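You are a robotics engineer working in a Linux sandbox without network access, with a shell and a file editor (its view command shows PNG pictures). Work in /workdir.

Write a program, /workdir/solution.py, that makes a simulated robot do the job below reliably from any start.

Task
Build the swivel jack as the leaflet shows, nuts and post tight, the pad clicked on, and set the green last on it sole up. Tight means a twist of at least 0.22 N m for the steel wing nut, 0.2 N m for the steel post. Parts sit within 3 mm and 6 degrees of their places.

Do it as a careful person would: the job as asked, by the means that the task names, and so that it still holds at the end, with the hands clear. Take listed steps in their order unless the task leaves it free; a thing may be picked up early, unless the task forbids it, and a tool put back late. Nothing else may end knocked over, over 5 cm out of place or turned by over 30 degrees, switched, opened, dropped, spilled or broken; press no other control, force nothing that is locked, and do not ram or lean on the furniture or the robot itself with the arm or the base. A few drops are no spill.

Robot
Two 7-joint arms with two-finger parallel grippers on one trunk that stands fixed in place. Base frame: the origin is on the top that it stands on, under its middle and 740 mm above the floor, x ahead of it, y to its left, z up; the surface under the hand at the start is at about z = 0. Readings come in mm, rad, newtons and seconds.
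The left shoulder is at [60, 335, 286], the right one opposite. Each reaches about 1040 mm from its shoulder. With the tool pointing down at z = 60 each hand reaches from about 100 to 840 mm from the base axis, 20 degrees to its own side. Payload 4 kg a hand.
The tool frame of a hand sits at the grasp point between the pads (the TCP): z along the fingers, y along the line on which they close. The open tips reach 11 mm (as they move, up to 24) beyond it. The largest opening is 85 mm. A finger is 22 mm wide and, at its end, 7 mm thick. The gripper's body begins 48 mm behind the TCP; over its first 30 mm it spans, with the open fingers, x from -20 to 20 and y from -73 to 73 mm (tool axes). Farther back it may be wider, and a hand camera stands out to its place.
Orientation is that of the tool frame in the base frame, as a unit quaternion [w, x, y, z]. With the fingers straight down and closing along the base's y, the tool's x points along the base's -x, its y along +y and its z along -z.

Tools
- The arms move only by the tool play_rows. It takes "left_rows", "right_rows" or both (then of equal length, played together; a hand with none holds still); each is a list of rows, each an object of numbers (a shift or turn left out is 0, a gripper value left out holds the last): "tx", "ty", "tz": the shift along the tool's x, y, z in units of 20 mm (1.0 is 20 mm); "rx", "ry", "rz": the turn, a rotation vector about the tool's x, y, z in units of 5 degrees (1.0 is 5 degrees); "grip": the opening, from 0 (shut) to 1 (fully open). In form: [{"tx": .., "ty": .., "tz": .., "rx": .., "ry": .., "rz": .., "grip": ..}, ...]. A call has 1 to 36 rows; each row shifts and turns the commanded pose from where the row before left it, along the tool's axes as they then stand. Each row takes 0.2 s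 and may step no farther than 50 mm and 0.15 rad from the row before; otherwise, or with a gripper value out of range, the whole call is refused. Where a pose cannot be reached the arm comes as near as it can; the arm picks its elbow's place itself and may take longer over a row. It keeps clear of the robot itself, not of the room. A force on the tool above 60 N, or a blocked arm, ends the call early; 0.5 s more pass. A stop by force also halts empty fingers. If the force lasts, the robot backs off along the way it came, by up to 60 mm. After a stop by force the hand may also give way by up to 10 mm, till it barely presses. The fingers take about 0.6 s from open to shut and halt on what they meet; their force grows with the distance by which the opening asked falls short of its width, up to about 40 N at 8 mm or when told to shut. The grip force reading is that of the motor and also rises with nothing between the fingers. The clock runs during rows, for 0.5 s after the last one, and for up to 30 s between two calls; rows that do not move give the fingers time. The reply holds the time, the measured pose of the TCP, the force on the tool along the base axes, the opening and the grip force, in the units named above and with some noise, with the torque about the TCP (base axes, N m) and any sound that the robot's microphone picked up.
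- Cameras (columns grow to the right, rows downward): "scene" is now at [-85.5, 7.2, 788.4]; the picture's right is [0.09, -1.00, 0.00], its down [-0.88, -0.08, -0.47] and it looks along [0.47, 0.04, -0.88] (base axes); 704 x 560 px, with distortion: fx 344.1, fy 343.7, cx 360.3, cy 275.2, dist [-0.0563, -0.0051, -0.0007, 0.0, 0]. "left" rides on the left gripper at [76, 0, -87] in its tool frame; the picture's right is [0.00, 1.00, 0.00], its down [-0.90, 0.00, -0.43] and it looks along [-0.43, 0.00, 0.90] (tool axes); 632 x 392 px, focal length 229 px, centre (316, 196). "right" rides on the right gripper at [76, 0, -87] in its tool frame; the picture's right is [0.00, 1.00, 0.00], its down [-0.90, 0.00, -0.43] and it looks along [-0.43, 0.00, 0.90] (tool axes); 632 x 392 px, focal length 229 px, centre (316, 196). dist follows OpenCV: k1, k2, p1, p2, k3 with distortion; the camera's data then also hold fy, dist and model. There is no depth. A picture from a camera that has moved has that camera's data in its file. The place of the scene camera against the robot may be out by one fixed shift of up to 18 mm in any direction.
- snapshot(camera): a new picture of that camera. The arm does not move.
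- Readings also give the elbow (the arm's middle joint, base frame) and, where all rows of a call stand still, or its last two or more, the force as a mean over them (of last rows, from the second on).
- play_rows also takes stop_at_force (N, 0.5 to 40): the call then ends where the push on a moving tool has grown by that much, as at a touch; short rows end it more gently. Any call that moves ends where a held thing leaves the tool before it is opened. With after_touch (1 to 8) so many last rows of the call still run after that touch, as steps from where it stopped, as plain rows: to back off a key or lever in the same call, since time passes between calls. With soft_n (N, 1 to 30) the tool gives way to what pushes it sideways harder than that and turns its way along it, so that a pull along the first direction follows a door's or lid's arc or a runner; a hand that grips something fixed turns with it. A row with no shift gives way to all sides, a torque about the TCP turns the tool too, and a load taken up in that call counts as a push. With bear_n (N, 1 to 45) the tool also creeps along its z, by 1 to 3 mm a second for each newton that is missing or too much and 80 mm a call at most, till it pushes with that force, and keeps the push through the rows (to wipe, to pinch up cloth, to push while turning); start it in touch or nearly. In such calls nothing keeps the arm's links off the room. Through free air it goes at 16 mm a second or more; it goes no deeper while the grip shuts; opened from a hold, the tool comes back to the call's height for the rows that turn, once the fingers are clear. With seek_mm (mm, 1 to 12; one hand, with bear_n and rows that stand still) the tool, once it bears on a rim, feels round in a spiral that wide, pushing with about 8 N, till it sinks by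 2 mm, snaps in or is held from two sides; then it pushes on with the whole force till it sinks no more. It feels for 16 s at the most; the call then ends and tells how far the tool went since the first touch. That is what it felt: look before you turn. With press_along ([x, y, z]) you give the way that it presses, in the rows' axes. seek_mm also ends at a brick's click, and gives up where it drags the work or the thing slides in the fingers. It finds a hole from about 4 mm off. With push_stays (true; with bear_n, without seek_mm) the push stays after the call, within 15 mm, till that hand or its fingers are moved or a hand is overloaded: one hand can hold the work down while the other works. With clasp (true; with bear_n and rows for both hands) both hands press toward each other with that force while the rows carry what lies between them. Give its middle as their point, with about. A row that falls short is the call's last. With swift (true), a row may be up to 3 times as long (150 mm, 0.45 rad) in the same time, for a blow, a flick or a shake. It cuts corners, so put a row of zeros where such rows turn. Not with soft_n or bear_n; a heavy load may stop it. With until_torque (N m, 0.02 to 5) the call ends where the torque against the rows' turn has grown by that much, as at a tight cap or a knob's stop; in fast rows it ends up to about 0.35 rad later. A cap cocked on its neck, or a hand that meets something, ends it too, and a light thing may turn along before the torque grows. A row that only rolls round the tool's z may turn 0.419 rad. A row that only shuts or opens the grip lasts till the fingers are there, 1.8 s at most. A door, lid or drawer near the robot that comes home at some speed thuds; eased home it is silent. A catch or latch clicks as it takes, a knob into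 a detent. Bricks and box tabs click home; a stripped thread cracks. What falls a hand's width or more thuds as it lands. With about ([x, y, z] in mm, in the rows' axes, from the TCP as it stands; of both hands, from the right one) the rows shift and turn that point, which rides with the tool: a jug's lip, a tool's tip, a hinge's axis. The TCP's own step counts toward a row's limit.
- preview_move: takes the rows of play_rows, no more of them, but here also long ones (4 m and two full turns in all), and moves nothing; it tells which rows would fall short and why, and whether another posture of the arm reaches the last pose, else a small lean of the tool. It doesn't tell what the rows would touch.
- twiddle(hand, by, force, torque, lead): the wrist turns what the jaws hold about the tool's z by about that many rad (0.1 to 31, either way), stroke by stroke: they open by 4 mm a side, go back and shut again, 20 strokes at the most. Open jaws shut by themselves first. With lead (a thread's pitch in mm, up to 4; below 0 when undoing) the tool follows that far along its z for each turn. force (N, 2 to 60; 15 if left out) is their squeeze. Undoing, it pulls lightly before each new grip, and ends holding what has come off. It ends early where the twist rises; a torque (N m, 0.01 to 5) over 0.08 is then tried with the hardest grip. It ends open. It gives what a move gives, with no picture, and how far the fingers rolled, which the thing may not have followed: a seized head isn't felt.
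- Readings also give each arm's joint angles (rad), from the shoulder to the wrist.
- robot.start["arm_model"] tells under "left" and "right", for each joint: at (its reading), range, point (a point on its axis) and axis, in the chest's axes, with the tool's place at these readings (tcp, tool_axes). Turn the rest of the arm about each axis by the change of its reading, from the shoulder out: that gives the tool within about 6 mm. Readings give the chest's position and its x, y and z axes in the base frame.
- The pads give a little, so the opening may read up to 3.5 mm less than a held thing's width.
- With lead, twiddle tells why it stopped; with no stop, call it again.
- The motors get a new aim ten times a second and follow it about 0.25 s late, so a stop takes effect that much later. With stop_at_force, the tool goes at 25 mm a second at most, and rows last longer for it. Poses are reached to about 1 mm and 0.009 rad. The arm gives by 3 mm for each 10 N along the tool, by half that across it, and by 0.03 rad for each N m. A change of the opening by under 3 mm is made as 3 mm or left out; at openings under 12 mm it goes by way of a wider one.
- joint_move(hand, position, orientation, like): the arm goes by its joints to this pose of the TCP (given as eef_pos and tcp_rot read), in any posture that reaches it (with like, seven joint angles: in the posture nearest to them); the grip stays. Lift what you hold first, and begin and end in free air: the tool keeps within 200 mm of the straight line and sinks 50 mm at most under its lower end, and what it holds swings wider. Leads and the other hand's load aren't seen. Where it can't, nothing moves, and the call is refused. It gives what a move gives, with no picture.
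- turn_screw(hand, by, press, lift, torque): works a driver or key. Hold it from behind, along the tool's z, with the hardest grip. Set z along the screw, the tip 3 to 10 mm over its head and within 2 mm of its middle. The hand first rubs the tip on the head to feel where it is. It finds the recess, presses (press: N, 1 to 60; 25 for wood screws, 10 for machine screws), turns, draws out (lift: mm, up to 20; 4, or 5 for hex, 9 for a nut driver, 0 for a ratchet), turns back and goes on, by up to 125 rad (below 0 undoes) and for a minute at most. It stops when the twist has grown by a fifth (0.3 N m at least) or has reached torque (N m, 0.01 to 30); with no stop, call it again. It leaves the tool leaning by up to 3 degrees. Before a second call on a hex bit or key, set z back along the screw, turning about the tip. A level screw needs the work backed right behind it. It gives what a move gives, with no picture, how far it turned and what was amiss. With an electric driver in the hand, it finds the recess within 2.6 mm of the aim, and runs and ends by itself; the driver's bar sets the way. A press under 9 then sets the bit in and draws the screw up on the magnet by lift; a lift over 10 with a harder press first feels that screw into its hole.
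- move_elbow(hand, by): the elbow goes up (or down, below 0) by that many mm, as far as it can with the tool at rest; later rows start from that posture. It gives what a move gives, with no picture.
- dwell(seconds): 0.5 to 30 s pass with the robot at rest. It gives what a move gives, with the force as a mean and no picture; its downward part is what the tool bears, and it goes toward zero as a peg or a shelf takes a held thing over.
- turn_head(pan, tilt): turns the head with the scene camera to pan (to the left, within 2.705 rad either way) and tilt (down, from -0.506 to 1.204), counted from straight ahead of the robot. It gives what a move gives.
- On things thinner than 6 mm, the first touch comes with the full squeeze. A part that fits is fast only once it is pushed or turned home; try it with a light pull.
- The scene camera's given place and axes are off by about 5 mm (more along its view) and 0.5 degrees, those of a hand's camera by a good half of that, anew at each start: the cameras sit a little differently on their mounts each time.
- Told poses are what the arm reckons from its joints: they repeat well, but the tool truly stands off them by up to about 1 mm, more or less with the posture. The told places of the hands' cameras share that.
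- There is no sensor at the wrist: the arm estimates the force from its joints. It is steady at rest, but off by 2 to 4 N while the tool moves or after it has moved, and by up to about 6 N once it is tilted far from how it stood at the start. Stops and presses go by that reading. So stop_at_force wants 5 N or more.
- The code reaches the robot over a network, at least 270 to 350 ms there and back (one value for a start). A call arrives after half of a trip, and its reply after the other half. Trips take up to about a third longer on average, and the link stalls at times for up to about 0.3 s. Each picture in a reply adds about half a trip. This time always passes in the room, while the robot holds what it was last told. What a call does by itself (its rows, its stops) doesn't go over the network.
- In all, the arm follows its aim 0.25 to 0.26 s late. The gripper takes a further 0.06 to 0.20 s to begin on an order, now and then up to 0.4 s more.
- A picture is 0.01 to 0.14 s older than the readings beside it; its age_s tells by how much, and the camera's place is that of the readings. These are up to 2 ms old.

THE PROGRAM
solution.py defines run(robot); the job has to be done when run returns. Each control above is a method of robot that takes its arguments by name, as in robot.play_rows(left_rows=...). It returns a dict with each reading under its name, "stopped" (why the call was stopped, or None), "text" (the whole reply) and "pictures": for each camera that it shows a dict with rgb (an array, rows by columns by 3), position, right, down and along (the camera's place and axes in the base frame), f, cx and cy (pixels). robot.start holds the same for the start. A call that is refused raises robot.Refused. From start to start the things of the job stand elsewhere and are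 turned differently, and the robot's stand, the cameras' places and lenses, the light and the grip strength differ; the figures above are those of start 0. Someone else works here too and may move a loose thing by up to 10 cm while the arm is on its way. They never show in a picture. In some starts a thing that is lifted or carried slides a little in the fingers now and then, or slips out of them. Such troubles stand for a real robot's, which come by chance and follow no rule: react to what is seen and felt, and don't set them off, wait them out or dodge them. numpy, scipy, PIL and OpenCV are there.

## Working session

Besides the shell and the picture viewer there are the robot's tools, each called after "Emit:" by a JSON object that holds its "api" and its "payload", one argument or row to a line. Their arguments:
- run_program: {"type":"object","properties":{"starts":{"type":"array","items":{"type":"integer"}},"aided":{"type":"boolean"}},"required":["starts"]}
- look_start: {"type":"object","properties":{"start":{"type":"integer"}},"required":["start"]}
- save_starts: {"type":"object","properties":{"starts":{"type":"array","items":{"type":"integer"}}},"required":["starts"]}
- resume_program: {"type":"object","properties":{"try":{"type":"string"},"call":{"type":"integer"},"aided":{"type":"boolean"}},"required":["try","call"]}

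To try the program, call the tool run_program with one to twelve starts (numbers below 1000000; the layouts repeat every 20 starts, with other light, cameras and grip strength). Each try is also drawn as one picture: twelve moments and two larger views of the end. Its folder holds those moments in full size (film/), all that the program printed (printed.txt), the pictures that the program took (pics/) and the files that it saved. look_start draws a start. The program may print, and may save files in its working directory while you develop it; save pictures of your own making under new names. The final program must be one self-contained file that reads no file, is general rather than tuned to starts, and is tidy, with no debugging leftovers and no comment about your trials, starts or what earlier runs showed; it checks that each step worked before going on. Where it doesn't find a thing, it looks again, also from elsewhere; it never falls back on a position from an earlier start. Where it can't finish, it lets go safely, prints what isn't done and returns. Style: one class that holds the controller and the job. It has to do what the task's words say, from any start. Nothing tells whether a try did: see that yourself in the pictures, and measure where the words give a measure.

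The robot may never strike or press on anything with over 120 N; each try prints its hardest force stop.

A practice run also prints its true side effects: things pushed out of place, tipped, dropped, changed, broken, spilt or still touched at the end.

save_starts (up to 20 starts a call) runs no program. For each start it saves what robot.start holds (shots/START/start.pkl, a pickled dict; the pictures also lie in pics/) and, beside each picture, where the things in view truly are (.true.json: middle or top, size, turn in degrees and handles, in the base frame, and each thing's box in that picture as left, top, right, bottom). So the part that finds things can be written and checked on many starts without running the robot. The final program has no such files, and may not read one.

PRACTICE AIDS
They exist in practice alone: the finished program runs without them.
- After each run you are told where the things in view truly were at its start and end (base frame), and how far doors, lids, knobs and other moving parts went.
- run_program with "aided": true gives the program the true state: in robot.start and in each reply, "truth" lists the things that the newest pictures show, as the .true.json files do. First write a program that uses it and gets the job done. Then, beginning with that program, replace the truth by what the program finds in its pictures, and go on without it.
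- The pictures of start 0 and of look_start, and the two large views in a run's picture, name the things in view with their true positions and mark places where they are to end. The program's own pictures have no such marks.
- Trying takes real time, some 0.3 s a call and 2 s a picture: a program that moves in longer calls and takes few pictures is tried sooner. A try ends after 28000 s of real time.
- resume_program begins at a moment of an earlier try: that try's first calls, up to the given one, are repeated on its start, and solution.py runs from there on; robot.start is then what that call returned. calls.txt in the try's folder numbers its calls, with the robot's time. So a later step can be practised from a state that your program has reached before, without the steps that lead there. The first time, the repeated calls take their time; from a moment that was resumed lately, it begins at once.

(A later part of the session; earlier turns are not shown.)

```bash
cd /workdir; sed -n 300,600p src/i_put.py
```

```text
        grips.sort(key=lambda pair: strain_at(pair[0], arm.T @ pair[1]) + overwound(pair[0], arm.T @ pair[1])
                   + 0.5 * (pair[0] != hand))
        pin.T = T
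        for hand, grip in grips:
            self.make_way(hand)
            if not self.travel(hand, shifted(arm.T @ grip, 55 * UP), [shifted(arm.T @ grip, -16 * UP)], FULLY_OPEN):
                continue
            view = self.look(hand)
            self.refit_bed(view)
            self.refit(view, arm)
            swivel = yaw_between(self.bed.T, arm.T)
            arc = [self.bed.T @ home @ spin(turn) @ grip for turn in np.linspace(swivel, 0, 2 + int(abs(swivel) / 3))]
            goal = shifted(arc[-1], -16 * UP)
            self.follow(hand, between(self.aimed[hand], arc[0], 5), 45, stop_at_force=9)
            self.set_opening(hand, 0)
            if self.width(hand) > 10:
                self.follow(hand, arc[1:] + between(arc[-1], goal, 2), stop_at_force=9)
                if self.height_over(hand, goal) > 8:
                    self.press(hand, 10, seek_mm=3)
                self.set_opening(hand, 30)
            self.rise(hand, 60)
            if self.seated(pin, hand, self.bed.T @ pose((INDEX, 0, 20))):
                arm.on_bed = home
                self.move_bed(self.bed.T)
                return True
        return False

    def let_go(self, hand, rise):
        thing = self.held[hand]
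        thing.T = self.settled(thing.shape, self.levelled(thing.shape, self.tool(hand) @ thing.in_hand))
        thing.hand, thing.views, self.held[hand] = None, [], None
        self.set_opening(hand, thing.width + 9)
        self.rise(hand, rise)

    def seated(self, thing, hand, T):
        """Looks, if need be from another side, whether the thing sits at T, and if so counts it as built."""
        thing.on_bed = inverse(self.bed.T) @ T
        for again in (False, True):
            view = self.look_at(hand, T[:3, 3], distance=200 + thing.shape.radius) if again else self.look(hand)
            if view is not None:
                thing.built = True
                self.refit_bed(view)
                self.refit(view, thing)
                thing.built = edge_support(thing.shape, thing.T, [view], self.obstacles(thing)) > 0.16
                if thing.built:
                    return True
        return False

    def complete(self, hand, place, goal):
        """Fixes the held thing in its place, lets go and checks it. If that fails, the hand may still hold it."""
        thing = self.held[hand]
        seat = goal @ thing.in_hand
        if not place.fix(hand, place, goal):
            self.rise(hand, place.entry + 15, 5)
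            return False
        turn = spin(yaw_between(goal, self.tool(hand)))
        self.let_go(hand, place.entry - place.drop + 45)
        return not place.on or place.finish(thing, hand, pose(seat[:3, 3], (turn @ seat)[:3, :3]))

    def deliver(self, hand, seat, place):
        """Takes the held thing to the place and puts it there, from another side if the first does not serve."""
        thing = self.held[hand]
        for _ in range(3):
            goal = self.aim(hand, place, seat)
            if goal is not None:
                seat = goal @ thing.in_hand
                if slant_of(goal) > place.slant + 5:
                    break
                if self.complete(hand, place, goal):
                    return True
                if place.fine:
                    break
            if not self.holding(hand):
                break
            grip = inverse(thing.in_hand)
            self.shun(hand, seat @ grip)
            seat = (self.landing(hand, thing, place, grip, thing.width, self.tool(hand)) or (0, seat))[1]
        return False

    def perch(self, hand, thing, place):
        """Looks for the thing anywhere on the shaft or thread of its place. Returns its pose, or None."""
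        shape, landing = thing.shape, self.landing(hand, thing, place, thing.grip, thing.width, self.tool(hand))
        if not landing or not self.travel(hand, self.hover(hand, landing[1] @ thing.grip, place.entry + 40),
                                          opening=thing.width + 18):
            return None
        view = self.look(hand)
        self.refit_bed(view)
        place.on.T = self.bed.T @ getattr(place.on, "on_bed", np.eye(4))
        others, yaws = self.obstacles(), range(0, place.keyed or shape.period or 1, 360 if place.keyed else 10)
        poses = [shifted(place.seats()[0] @ spin(yaw), z * UP) for yaw in yaws for z in range(0, place.entry + 3, 2)]
        poses = sorted(poses, key=lambda T: -edge_support(shape, T, [view], others))[:4]
        poses = [fit(shape, T, [view], (0.5, 0.5, 1.5, 3, 3, 5), (3, 2, 2), others) for T in poses]
        T = max(poses, key=lambda T: edge_support(shape, T, [view], others))
        return T if edge_support(shape, T, [view], others) > 0.24 else None

    def rescue(self, hand, thing, place):
        """Goes on with a thing that has left the fingers over its place and has stayed on its shaft or thread."""
        for _ in range(3):
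            if self.held[hand] or np.linalg.norm((thing.T - place.seats()[0])[:2, 3]) > 25:
                break
            self.forget(thing)
            T = self.perch(hand, thing, place)
            if T is None:
                break
            self.things.append(thing)
            seat = place.seats()[0]
            thing.T, height = T, T[2, 3] - seat[2, 3]
            seats = [seat @ spin(yaw_between(seat, T) + yaw) for yaw in range(0, 360, thing.shape.period or 15)]
            if height < 3 and not place.sweep:
                if place.finish(thing, hand, seats[0]):
                    return True
                continue
            goal = min((seat @ thing.grip for seat in seats), key=lambda goal: abs(
                winding(hand, goal) - place.sweep / 2) + 30 * strain_at(hand, goal))
            at = shifted(goal, max(height, place.drop) * UP)
            if self.go(hand, shifted(at, 40 * UP), [at]) and not self.glide(hand, at, 5, stop_at_force=9):
                self.set_opening(hand, 0)
                if abs(self.width(hand) - thing.width) < 4:
                    self.note_held(hand, thing, inverse(thing.grip), self.look(hand))
                    if self.complete(hand, place, goal):
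                        return True
                    continue
            self.set_opening(hand, thing.width + 18)
            self.rise(hand, 50)
        return False

    def put_down(self, hand):
        """Sets what the hand holds, if anything, on a free spot of the board, about as it hangs in the hand."""
        askew, thing = not self.holding(hand), self.held[hand]
        if thing is None:
            return
        shape, T = thing.shape, self.tool(hand) @ thing.in_hand
        if gap(self.levelled(shape, T), T)[1] < 100:
            T = self.levelled(shape, T)
        if askew:  # it may hang a good deal lower than it was gripped
            self.rise(hand, 30)
            thing.in_hand = inverse(self.tool(hand)) @ T
        for spot, turn in product(self.free_spots(thing), (0, yaw_between(T, thing.T))):
            seat = self.settled(shape, pose(spot) @ spin(turn) @ pose(turn=T[:3, :3]) @ pose(-shape.middle))
            goal = seat @ inverse(thing.in_hand)
            if clearance(shape, shifted(seat, 3 * UP), self.obstacles(), 1) > 0 and self.travel(
                    hand, self.hover(hand, goal, 25), [goal]):
                break
        lowest = apply(self.tool(hand) @ thing.in_hand, thing.shape.corners)[:, 2].min()
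        self.glide(hand, shifted(self.aimed[hand], -(lowest + 30 * askew) * UP), 4, stop_at_force=7)
        self.let_go(hand, 60)

    def pinches(self, thing):
        """Ways to close the fingers on the thing's body just anyhow, as (cost, hand, the tool's pose, width)."""
        points, body = apply(thing.T, thing.shape.skin), apply(thing.T, thing.shape.solids[0].corners.mean(0))
        for yaw, lean, aside in product(range(0, 360, 15), (0, 15, -15, 30, -30), (0, 6, -6)):
            T = shifted(pointing_down(yaw, lean), body) @ pose((aside, 0, -17))
            local = apply(inverse(T), points)
            sides = np.percentile(local[np.abs(local[:, 0]) < 13, 1], (0, 100))
            T, width = T @ pose((0, sides.mean(), 0)), np.ptp(sides)
            if width < FULLY_OPEN - 10:
                tips = apply(T, box((-11, 11), (-width / 2 - 12, 0, width / 2 + 12), (finger_tip(0.7 * width),)))
                lift = (self.floor_under(tips, 1) + 1.5 - tips[:, 2]).max()
                depth = body[2] + 5 - tips[:, 2].min() - lift
                for hand in HANDS if depth > 1 else ():
                    at = shifted(T, lift * UP)
                    cost = width / 6 + 20 / depth + abs(lean) / 20 + abs(aside) / 8 + overwound(hand, at)
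                    yield cost + strain_at(hand, at, shifted(at, 60 * UP)) + 2 * self.wariness(hand, at), hand, at, width

    def shift(self, thing):
        """Takes a thing that no proper grip serves from whichever side there is room, and lays it on a free spot."""
        options = ((hand, at, width) for cost, hand, at, width in sorted(self.pinches(thing), key=lambda way: way[0])
                   if cost < np.inf and self.fits_at(hand, at, width + 10, self.obstacles()))
        for hand, at, width in islice(options, 8):
            self.make_way(hand)
            self.shun(hand, at)
            if self.travel(hand, self.hover(hand, at, 50), [at], width + 10):
                self.descend(hand, at, width + 10)
                self.set_opening(hand, 0)
                if self.width(hand) > 2.5:
                    self.note_held(hand, thing, inverse(self.tool(hand)) @ thing.T, self.look(hand))
                self.rise(hand, 40, 10)
                self.put_down(hand)
                return

    # ------------------------------------------------------------ places

    def place(self, seats, **more):
        """Where a part can go: its seats, the turn between alike ones (0: any), and how it is put there."""
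        usual = dict(on=None, keyed=0, entry=0, drop=0, nearly=6, slant=51, sweep=0, fine=False, fix=self.slide_in,
                     finish=self.seated)
        return Record(seats=seats, **{**usual, **more})

    def place_on(self, base, x, y, z, entry, offset=np.eye(4), **more):
        """A place over a point of a built part, z above the bed's underside, reached `entry` below first touch."""
        def seats():
            return [pose((*apply(base.T, (x, y, 0))[:2], self.bed.T[2, 3] + z), self.bed.T[:3, :3]) @ offset]
        return self.place(seats, on=base, entry=entry, **more)

    def thread_tip(self, base, *at):
        T = base.T @ pose(at)
        return Record(name="thread", shape=THREAD_TIP, T=T, on_bed=inverse(self.bed.T) @ T)

    def free_spots(self, thing):
        """A few spots on the board with room around them for the thing and a hand, and last its own."""
        shape, others, apart = thing.shape, self.obstacles(thing)[2:], []
        spots = [apply(self.bed.T, (x, y, 0)) for x in range(-330, 331, 30) for y in range(-45, 166, 30)]
        spots = [(min(np.linalg.norm((apply(T, other.skin) - spot)[:, :2], axis=1).min() for other, T in others), spot)
                 for spot in spots if np.allclose(self.floor_under(spot + turned((shape.radius + 12, 0))), BOARD_TOP, atol=2)]
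        spots.sort(key=lambda pair: np.linalg.norm(pair[1][:2] - (380, 0)) / 12 - min(pair[0], shape.radius + 55))
        for room, spot in spots:
            if len(apart) < 4 and room > shape.radius + 12 and all(np.linalg.norm(spot - other) > 80 for other in apart):
                apart.append(spot)
        return [*apart, apply(thing.T, shape.middle)]

    def leading_to(self, place, thing, poses):
        """Those of the poses from which the thing could be taken to the place with little trouble."""
        actual, rated = thing.T, []
        for T in poses:
            thing.T = T
            rated += [(plan.cost, T) for plan in islice(self.plans(thing, place), 1)]
        thing.T = actual
        return [T for cost, T in rated if cost < min(cost for cost, _ in rated) + 1.5]

    def resting_places(self, thing, place):
        """Places on the board from which the thing is easier to take: standing, or else lying another way."""
        shape, spots = thing.shape, self.free_spots(thing)

        def laid(turns):
            return [self.settled(shape, pose(spot) @ turn @ pose(-shape.middle)) for turn in turns for spot in spots]
        if thing.name != "index pin":
            standing = self.leading_to(place, thing, laid(map(spin, range(0, shape.period or 1, 30))))
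            if standing and thing.name == "wing nut" and tilt_of(thing.T) > 45:
                for lean in (24, 33):  # it is let go leaning on its rim, and tips upright
                    leaning = [self.settled(shape, T @ pose(turn=(lean, 0, 0))) for T in standing]
                    place = self.place(lambda seats=leaning: seats, keyed=180, drop=3, slant=93 - lean, fix=self.set_down)
                    yield place
            elif standing:
                place = self.place(lambda: standing, keyed=shape.period, fix=self.set_down)
                yield place
        if tilt_of(thing.T) > 45:
            level = self.levelled(shape, self.aliases(thing)[0])
            lying = self.leading_to(place, thing, laid(spin(yaw - heading(level[:3, 2])) @ pose(turn=level[:3, :3])
                                                       for yaw in range(0, 360, 45)))
            if lying:
                yield self.place(lambda: lying, keyed=360, drop=2, fix=self.set_down)

    def fetch(self, name, place, near):
        """Picks up a part of that name in a grip that suits the place, by way of the board if no one grip serves."""
        stuck = False
        for _ in range(12):
            for hand in HANDS:
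                self.put_down(hand)
            thing = self.loose(name, near)
            for target in chain([place], self.resting_places(thing, place)):
                plan = self.approach(thing, target)
                if plan or not self.knows(thing):
                    break
            if plan and self.take(thing, plan):
                if target is place:
                    return thing, plan
                self.deliver(plan.hand, plan.seat, target)
                stuck = False
            elif self.knows(thing) and thing.hand is None:
                if stuck:
                    self.shift(thing)
                self.forget(thing)
                stuck = not stuck
            near = apply(thing.T, thing.shape.middle)
        raise RuntimeError(f"the {name} could not be picked up")

    def fit_part(self, name, place):
        """Fetches a part of that name and puts it in its place."""
        near = None
        for _ in range(5):
            thing, plan = self.fetch(name, place, near)
            if self.deliver(plan.hand, plan.seat, place) or self.rescue(plan.hand, thing, place):
                return thing
            near = apply(thing.T, thing.shape.middle)
        raise RuntimeError(f"the {name} could not be put in its place")
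```

```bash
cd /workdir; cat dev/dw.py; cat dev/s_full.py; cat dev/s_last.py; cat dev/lq.sh; cat dev/mk.py; cat dev/harness.py; ls dev; ls runs/017_start24 | head -20; ls runs/017_start24/pics | tail -20
```

```text
import sys,glob,json,pickle,time;sys.path.append('/workdir/dev')
import os; os.chdir('/workdir')
_s=''.join(open(_f).read() for _f in sorted(glob.glob('/workdir/src/[a-k]_*.py'))); open('/tmp/all.py','w').write(_s); exec(compile(_s,'/tmp/all.py','exec'))
import cam
np.set_printoptions(suppress=True,precision=2,linewidth=200)
def mkview(p):
    c=cam.load(p); R=np.column_stack([c['right'],c['down'],c['along']]); R=Rotation.from_matrix(R).as_matrix()
    v=Record(name=p,rgb=c['rgb'],T=pose(c['position'],R),f=c['f'],centre=np.array([c['cx']-.5,c['cy']-.5])); v.told=v.T.copy()
    v.tones=cv2.GaussianBlur(np.sqrt(c['rgb'].astype('f4')/255),(0,0),.6)
    free=np.ones(c['rgb'].shape[:2],np.uint8)
    cv2.fillPoly(free,[np.array([[0,392],[0,380],[85,302],[150,285],[212,225],[250,225],[250,270],[228,310],[228,345],[405,345],[405,310],[385,270],[385,225],[430,225],[490,285],[550,300],[632,370],[632,392]])],0)
    v.free=free>0
    return v
def views(run,cam_): return [mkview(f[:-4]) for f in sorted(glob.glob(f'runs/{run}/pics/*_{cam_}.png'))]
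def asc(v): return dict(position=v.T[:3,3],right=v.T[:3,0],down=v.T[:3,1],along=v.T[:3,2],f=v.f,cx=v.centre[0]+.5,cy=v.centre[1]+.5,rgb=v.rgb)
def overlay(v,items,size=300,others=(),pad=1.25,text=None):
    shape,T=items[0]; px,_=project(v,apply(T,shape.corners)); c=(px.min(0)+px.max(0))/2; S=size/(min(700,np.ptp(px,axis=0).max()*pad)+6)
    M=np.array([[S,0,size/2-S*c[0]],[0,S,size/2-S*c[1]]]); im=cv2.warpAffine(v.rgb[:,:,::-1],M,(size,size),flags=cv2.INTER_CUBIC)
    for shape,T in items:
        for p in project(v,apply(T,shape.points[visible_edges(shape,T,v,others)]))[0]:
            q=(p*S+M[:,2]); cv2.circle(im,tuple((q*16).astype(int)),12,(255,0,255),-1,cv2.LINE_AA,4)
    cv2.putText(im,text or getattr(v,'name','').split('/')[-1],(2,10),0,.35,(0,255,255),1)
    return im
def sheet(ims,cols,out='view/a.png'):
    h=max(i.shape[0] for i in ims); w=max(i.shape[1] for i in ims); M=np.zeros((-(-len(ims)//cols)*h,cols*w,3),'u1')
    for k,i in enumerate(ims): M[k//cols*h:k//cols*h+i.shape[0],k%cols*w:k%cols*w+i.shape[1]]=i
    cv2.imwrite(out,M)
def rv(T): return np.r_[T[:3,3],np.degrees(Rotation.from_matrix(T[:3,:3]).as_rotvec())]
def truth(n):
    T={}
    for f in glob.glob(f'shots/{n%20}/pics/*.true.json'):
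        for x in json.load(open(f))['things']: T[(x['name'],tuple(x['centre']))]=x
    return list(T.values())
def truebed(n):
    p=[t for t in truth(n) if t['name']=='brass last pin'][0]['centre']; return pose((p[0]-186.9,p[1]+189.9,14),(0,0,-90))
def near(V,P,n,dmax=300):
    out=[(np.linalg.norm(v.T[:3,3]-P),i) for i,v in enumerate(V) if unhidden(v,P+box((-12,12),(-12,12),(0,)),()).all()]
    return [V[i] for d,i in sorted(out)[:n] if d<dmax]
exec(open('/workdir/dev/harness.py').read())
NAMES={'spindle foot':'spindle foot','steel washer':'washer','index block':'index block','brass bearing ring':'bearing ring','swivel arm':'swivel arm','black collar':'collar','brass last pin':'brass pin','red index pin':'index pin','long toe sleeve':'sleeve','yellow spacer':'spacer','toe saddle':'saddle','green last':'last','steel wing nut':'wing nut','steel post':'post','rubber toe pad':'pad'}
def rdir(run): return glob.glob(f'/workdir/runs/{run}*')[0] if '_start' not in run else '/workdir/runs/'+run
def replay(run,call=None):
    """controller in the saved state at or before `call`, and all views of the run by call number"""
    d=rdir(run); R=pickle.load(open(d+'/replies.pkl','rb')); J=JackBuilder(Record(start=R[0]))
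    ns=sorted(int(f.split('_')[-1][:-4]) for f in glob.glob(d+'/state_*.pkl')); base=ns[-1]-len(R)+1
    n=ns[0] if call is None else max([k for k in ns if k<=call] or ns[:1]); restore(J,pickle.load(open(f'{d}/state_{n}.pkl','rb')))
    snaps=[i for i,r in enumerate(R) if isinstance(r,dict) and i and r.get('name','snapshot' if r.get('pictures') else '')=='snapshot']
    files=sorted(glob.glob(d+'/pics/*.png'))[-len(snaps):] if snaps else []; V={}
    for i,r in enumerate(R):
        if isinstance(r,dict) and 'left_eef_pos' in r: J.reading=r
        if i in snaps:
            f=files[snaps.index(i)]; h=f.split('_')[-1][:-4]; c=dict(r['pictures'][h]); c['rgb']=cam.load(f[:-4])['rgb']; v=J.view_of(h,c); v.rgb=c['rgb']; v.name=f'#{i+base} {h}'; v.hand=h; v.tool=J.tool(h) if h in HANDS else None; v.reading=J.reading; V[i+base]=v
    return J,V
def compare(J,n):
    out=[]
    for t in truth(n):
        if t['name'] not in NAMES: continue
        c=[(np.linalg.norm(apply(x.T,x.shape.middle)-t['centre']),x) for x in J.things if x.name==NAMES[t['name']]]
        if not c: out.append(f"{t['name']} MISSING {t['centre']}"); continue
        d,x=min(c,key=lambda a:a[0]); tl=tilt_of(x.T)
        if d>2.5 or abs(tl-t['tilt'])>5 or x.score<.25: out.append(f"{x.name} d{d:.1f} tilt {tl:.0f}/{t['tilt']} s{x.score:.2f}")
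    return out
def script(J,P):
    P.log("layout",layout(P)); build=J.build
    def traced():
        try: build()
        except Exception: P.log(traceback.format_exc()); raise
    J.build=traced; J.work()
def script(J,P):
    P.log("layout",layout(P)); J.survey()
    pin=J.loose('brass pin'); v=J.look_at('right',apply(pin.T,pin.shape.middle),distance=200); J.confirm(pin,v)
    if pin.T[2,2]<0: pin.T=pin.T@pose((0,0,42),UPSIDE_DOWN)
    pin.built=True; pin.on_bed=inverse(J.bed.T)@pin.T
    place=J.place_on(pin,0,0,16,24,pose((-LAST_HOLE,0,LAST_HEIGHT),(180,0,0)),keyed=360)
    rb=J.refit_bed; J.refit_bed=lambda v:True; J.refit=lambda *a:None
    def fix(hand,place,goal):
        r=J.slide_in(hand,place,goal); J.look(hand); J.look('scene')
        J.look_at(partner(hand),apply(pin.T,(0,0,60)),[110,140,80],300,(-50,-60,-35))
        P.log('in hand',rv(J.held[hand].in_hand),'goal',rv(goal)); raise RuntimeError('test over')
    place.fix=fix
    J.set_last(place)
#!/bin/bash
# lq.sh run from to [width] : compact log
awk -v a=$2 -v b=$3 '/^#[0-9]+ /{n=substr($1,2)+0} n>=a && n<=b' /workdir/runs/$1/log.txt | grep -vE "^    confirm.*True|pic[0-9]+$|approach.*None|^    fit_part" | sed -E 's/ (l|r)(eft|ight)_rows=/ \1/; s/ q\[[^]]*\]//; s/, /,/g; s/  +/ /g; s/ g[0-9.]+//; s/ c0//; s/ M\[[^,]*,[^,]*,([^]]*)\]/ Mz\1/; s/stopped in row ([0-9]+) \([a-z]* hand\):/r\1/; s/; the commanded pose.*//; s/stop_at_force/sf/; s/until_torque/ut/; s/the torque grew by the amount asked/TORQUE/; s/\[ /[/g; s/take <.*> ->/take ->/; s/ -?0\. -?0\. / /g' | cut -c1-${4:-170}
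"""mk.py [script.py [run call]] : builds solution.py; 'final' builds it without the harness"""
import sys,glob
src=''.join(open(f).read() for f in sorted(glob.glob('/workdir/src/[a-k]_*.py')))
if sys.argv[1:]==['final']: out=src+open('/workdir/src/z_run.py').read()
else:
    out=src+open('/workdir/dev/harness.py').read()
    out+=open(sys.argv[1]).read() if len(sys.argv)>1 else 'def script(J,P): J.build()\n'
    out+='RESUME=%r\n'%(None if len(sys.argv)<3 else (int(sys.argv[3]),open(f'/workdir/runs/{sys.argv[2]}/state_{sys.argv[3]}.pkl','rb').read()),)
open('/workdir/solution.py','w').write(out); compile(out,'s','exec')

# ---- dev harness
import pickle, time, traceback, sys
np.set_printoptions(suppress=True, precision=1, linewidth=220)
def rv(T): return np.r_[T[:3,3],np.degrees(Rotation.from_matrix(T[:3,:3]).as_rotvec())]
class Proxy:
    def __init__(s, robot, base=0):
        s.r=robot; s.pics=0; s.h='left'; s.start=robot.start; s.Refused=robot.Refused; s.n=base; s.rec=[s.strip(robot.start)]; s.f=open('log.txt','w'); s.t=robot.start.get('time_s',0); s.cpu=time.process_time()
    def strip(s,o): return {k:({c:{a:b for a,b in p.items() if a!='rgb'} for c,p in v.items()} if k=='pictures' else v) for k,v in o.items()}
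    def log(s,*a): print(*a,file=s.f,flush=True)
    def __getattr__(s,name):
        def f(**kw):
            cpu=time.process_time()-s.cpu
            try: o=getattr(s.r,name)(**kw)
            except s.Refused as e: s.n+=1; s.log('REFUSED',name,e); s.rec.append(str(e)); raise
            s.rec.append(s.strip(o)); s.cpu=time.process_time()
            s.n+=1; s.rec[-1]['kw']=kw; s.rec[-1]['name']=name
            h=s.h=kw.get('hand') or ('left' if 'left_rows' in kw else 'right' if 'right_rows' in kw else s.h); opt={k:(len(v) if k.endswith('rows') else v) for k,v in kw.items() if k not in('position','orientation','like','press_along')}
            if h+'_eef_pos' in o:
                s.t=o['time_s']; extra=[l for l in o['text'].split('\n') if not l.startswith(('left_','right_','left joints','right joints','time_s','chest','head','truth'))]
                s.log(f"#{s.n} t{s.t:.0f} c{cpu:.0f} {name if name!='play_rows' else ''} {' '.join(f'{k}={v}' for k,v in opt.items())} p{o[h+'_eef_pos']} F{o[h+'_wrist_force']} M{o[h+'_moment']} w{o[h+'_gripper_width']} g{o[h+'_grasp_force']} q{np.round(o[h+'_joint angles'],1).tolist()}",' '.join(extra).replace("the force on the tool changed by as much as was asked; the commanded pose now lies on the row's line, as far along as the tool got","FORCE")[:330])
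            elif name=='snapshot': s.pics+=1; s.log(f'#{s.n} c{cpu:.0f} pic{s.pics}')
            elif 'every row is in' not in o['text']: s.log(f"#{s.n} c{cpu:.1f} {name} {opt}", o['text'][:200].replace('\n',' ') if name!='snapshot' and 'every row is in' not in o['text'] else '')
            return o
        return f
def state_of(J):
    def th(t): return {k:v for k,v in vars(t).items() if k not in('shape','views')}
    return dict(mount=J.mount,wood=J.wood,home=J.fixtures[-1][1],things=[th(t) for t in J.things])
def restore(J,st):
    J.mount,J.wood=st['mount'],st['wood']; J.set_out(shifted(st['home'],2*UP)); J.things=[Record(**t,shape=KINDS.get(t['name'],BED),views=[]) for t in st['things']]; J.bed=J.things[0]
    if J.bed.T[2,3]<13:
        J.move_bed(shifted(J.bed.T,2*UP)); J.mount={k:m@pose((0,0,-2*(k in HANDS))) for k,m in J.mount.items()}
    for t in J.things:
        t.score=getattr(t,'score',1.0)
        if t.hand: J.held[t.hand]=t
def brief(x):
    if isinstance(x,np.ndarray) and x.shape==(4,4): return str(rv(x))
    if isinstance(x,Record):
        if hasattr(x,'name') and hasattr(x,'T'): return f"<{x.name} {rv(x.T)} s{getattr(x,'score',0):.2f}>"
        if hasattr(x,'grip'): return f"<plan {x.hand} c{x.cost:.1f} at{rv(x.at)[:3]} lean{tilt_of(x.grip@pose(turn=(0,180,0))):.0f} slant{tilt_of(x.at@pose(turn=(0,180,0))):.0f} open{x.opening}>"
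        return '.'
    if isinstance(x,(float,np.floating)): return f'{x:.2f}'
    if isinstance(x,(list,tuple)): return '['+' '.join(map(brief,x[:4]))+']'
    return str(x)[:40]
def instrument(J,P):
    def wrap(name):
        g=getattr(J,name)
        def f(*a,**k):
            before={id(t):(t.T,getattr(t,'in_hand',None)) for t in J.things}; bed=J.bed.T if J.bed else None
            ob=getattr(a[1],'on_bed',None) if name=='refit' else None
            if name=='regard': t=J.held[a[0]]; o,os_=t.in_hand,t.seems
            washeld=name=='put_down' and J.held[a[0]]
            r=g(*a,**k); extra=''
            if name=='regard':
                sup,S=J.seeming(a[0],t.seems,a[1],(3,2,2)); mid=t.shape.middle
                P.log(f"    regard {t.name} {'SLID' if t.in_hand is not o else 'still'} {apply(S,mid)-apply(os_,mid)} turn {(os_[:3,:3]@turn_between(os_,S))[1]:.1f} sup {sup:.2f}"); return r
            if name=='note_held':
                t=a[1]; P.log(f"    held {t.name} w{t.width} in_hand {apply(t.in_hand,t.shape.middle)} seems {apply(t.seems,t.shape.middle)-apply(t.in_hand,t.shape.middle)} turn {(t.in_hand[:3,:3]@turn_between(t.in_hand,t.seems))[1]:.1f}"); return r
            if name in('untwist','unroll') and not r: return r
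            if name=='put_down' and not washeld: return r
            if name=='refit_bed': P.log(f"    refit_bed {(J.bed.T-bed)[:3,3]} yaw{yaw_between(bed,J.bed.T):.2f} sup{edge_support(BED,J.bed.T,[a[0]],J.obstacles(J.bed)+J.carried()):.2f} {r}"); return r
            if name=='pinpoint': P.log(f"    pinpoint moved {(r[0]-a[2])[:3,3]} share(tool) {J.tool(a[0])[:3,:3].T@r[1]} sup{edge_support(a[1],r[0],[a[3]],a[4]()):.2f}"); return r
            if name=='lower': P.log(f"    lower h={J.height_over(a[0],a[1]):.1f} of {a[2]} off(tool) {(J.tool(a[0])[:3,:3].T@(J.tool(a[0])-a[1])[:3,3])[:2]}"); return r
            if name=='refit':
                if a[1] is not J.bed: P.log(f"    refit {a[1].name} {(a[1].T-J.bed.T@ob)[:3,3]} sup{edge_support(a[1].shape,a[1].T,[a[0]],J.in_front_of(a[1])):.2f}")
                return r
            if name=='confirm': extra=f"by {a[0].T[:3,3]-before[id(a[0])][0][:3,3]}"
            if name=='spot': extra=' '.join(brief(t) for t in J.things if id(t) not in before)
            if name!='spot' or extra: P.log('   ',name,' '.join(map(brief,a)) if name not in('refit','spot') else '','->',brief(r),extra)
            if name in STEPS: pickle.dump(state_of(J),open(f'state_{P.n}.pkl','wb')); P.log('=====',name,brief(a[0]) if a else '',f'done at call {P.n} t {P.t}')
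            return r
        setattr(J,name,f)
    for name in TRACED+STEPS:
        if hasattr(J,name): wrap(name)
LAYOUTS={0: [444, 119, 295], 1: [482, 251, 311], 2: [369, 75, 325], 3: [442, 125, 253], 4: [433, 156, 294], 5: [407, 214, 299], 6: [364, 96, 340], 7: [438, 142, 349], 8: [413, 201, 346], 9: [458, -46, 360], 10: [470, 274, 328], 11: [468, 276, 257], 12: [411, 207, 313], 13: [422, 182, 284], 14: [404, 221, 332], 15: [449, 98, 317], 16: [460, -15, 361], 17: [456, 296, 343], 18: [443, 123, 280], 19: [435, 150, 355]}
def layout(P): return min(LAYOUTS,key=lambda n:np.abs(np.array(LAYOUTS[n])-P.start['left_eef_pos']).sum())
STEPS=['survey','fit_part','set_last']
TRACED=['spot','confirm','approach','take','regard','refit','lower','slide_in','seated','untwist','hand_over','screw_on','click_on','start_in','lock_arm','shift','level_wings','unroll','note_held','put_down','set_down','holds_fast','tighten','shun','refit_bed','pinpoint','twist','find_bed_again','perch','rescue']
def run(robot):
    P=Proxy(robot,RESUME[0] if RESUME else 0); J=JackBuilder(P); instrument(J,P)
    try:
        if RESUME: restore(J,pickle.loads(RESUME[1]))
        script(J,P)
    except Exception:
        P.log(traceback.format_exc()); print(traceback.format_exc()[-300:])
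    finally:
        pickle.dump(state_of(J),open(f'state_{P.n}.pkl','wb')); pickle.dump(P.rec,open('replies.pkl','wb')); P.log('end',P.n,'cpu',time.process_time())
base.py
cal1.pkl
cal11.pkl
cal2.pkl
cal3.pkl
cal4.pkl
cal5.pkl
cal7.pkl
cal8.pkl
cam.py
carve.py
carve2.py
carve3.py
col.py
dims.py
dims2.py
dv.py
dw.py
ed.py
fake.py
harness.py
kin.py
last.npy
lg.sh
lq.sh
m0.pkl
mk.py
mont.py
rect.py
s_exp.py
s_full.py
s_last.py
s_pos.py
t1.py
t10.py
t11.py
t12.py
t13.py
t14.py
t15.py
t16.py
t17.py
t18.py
t19.py
t2.py
t20.py
t21.py
t22.py
t23.py
t24.py
t25.py
t26.py
t27.py
t28.py
t29.py
t3.py
t30.py
t31.py
t32.py
t33.py
t4.py
t40.py
t5.py
t6.py
t7.py
t8.py
t9.py
t_survey.py
vis.py
calls.txt
film
film.png
log.txt
pics
printed.txt
replies.pkl
solution.py
state_114.pkl
state_141.pkl
state_253.pkl
state_34.pkl
state_341.pkl
state_360.pkl
state_376.pkl
state_394.pkl
state_434.pkl
state_499.pkl
state_526.pkl
state_560.pkl
831_left.json
831_left.png
836_right.json
836_right.png
839_right.json
839_right.png
845_left.json
845_left.png
848_left.json
848_left.png
853_right.json
853_right.png
858_left.json
858_left.png
863_right.json
863_right.png
868_left.json
868_left.png
871_left.json
871_left.png
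```

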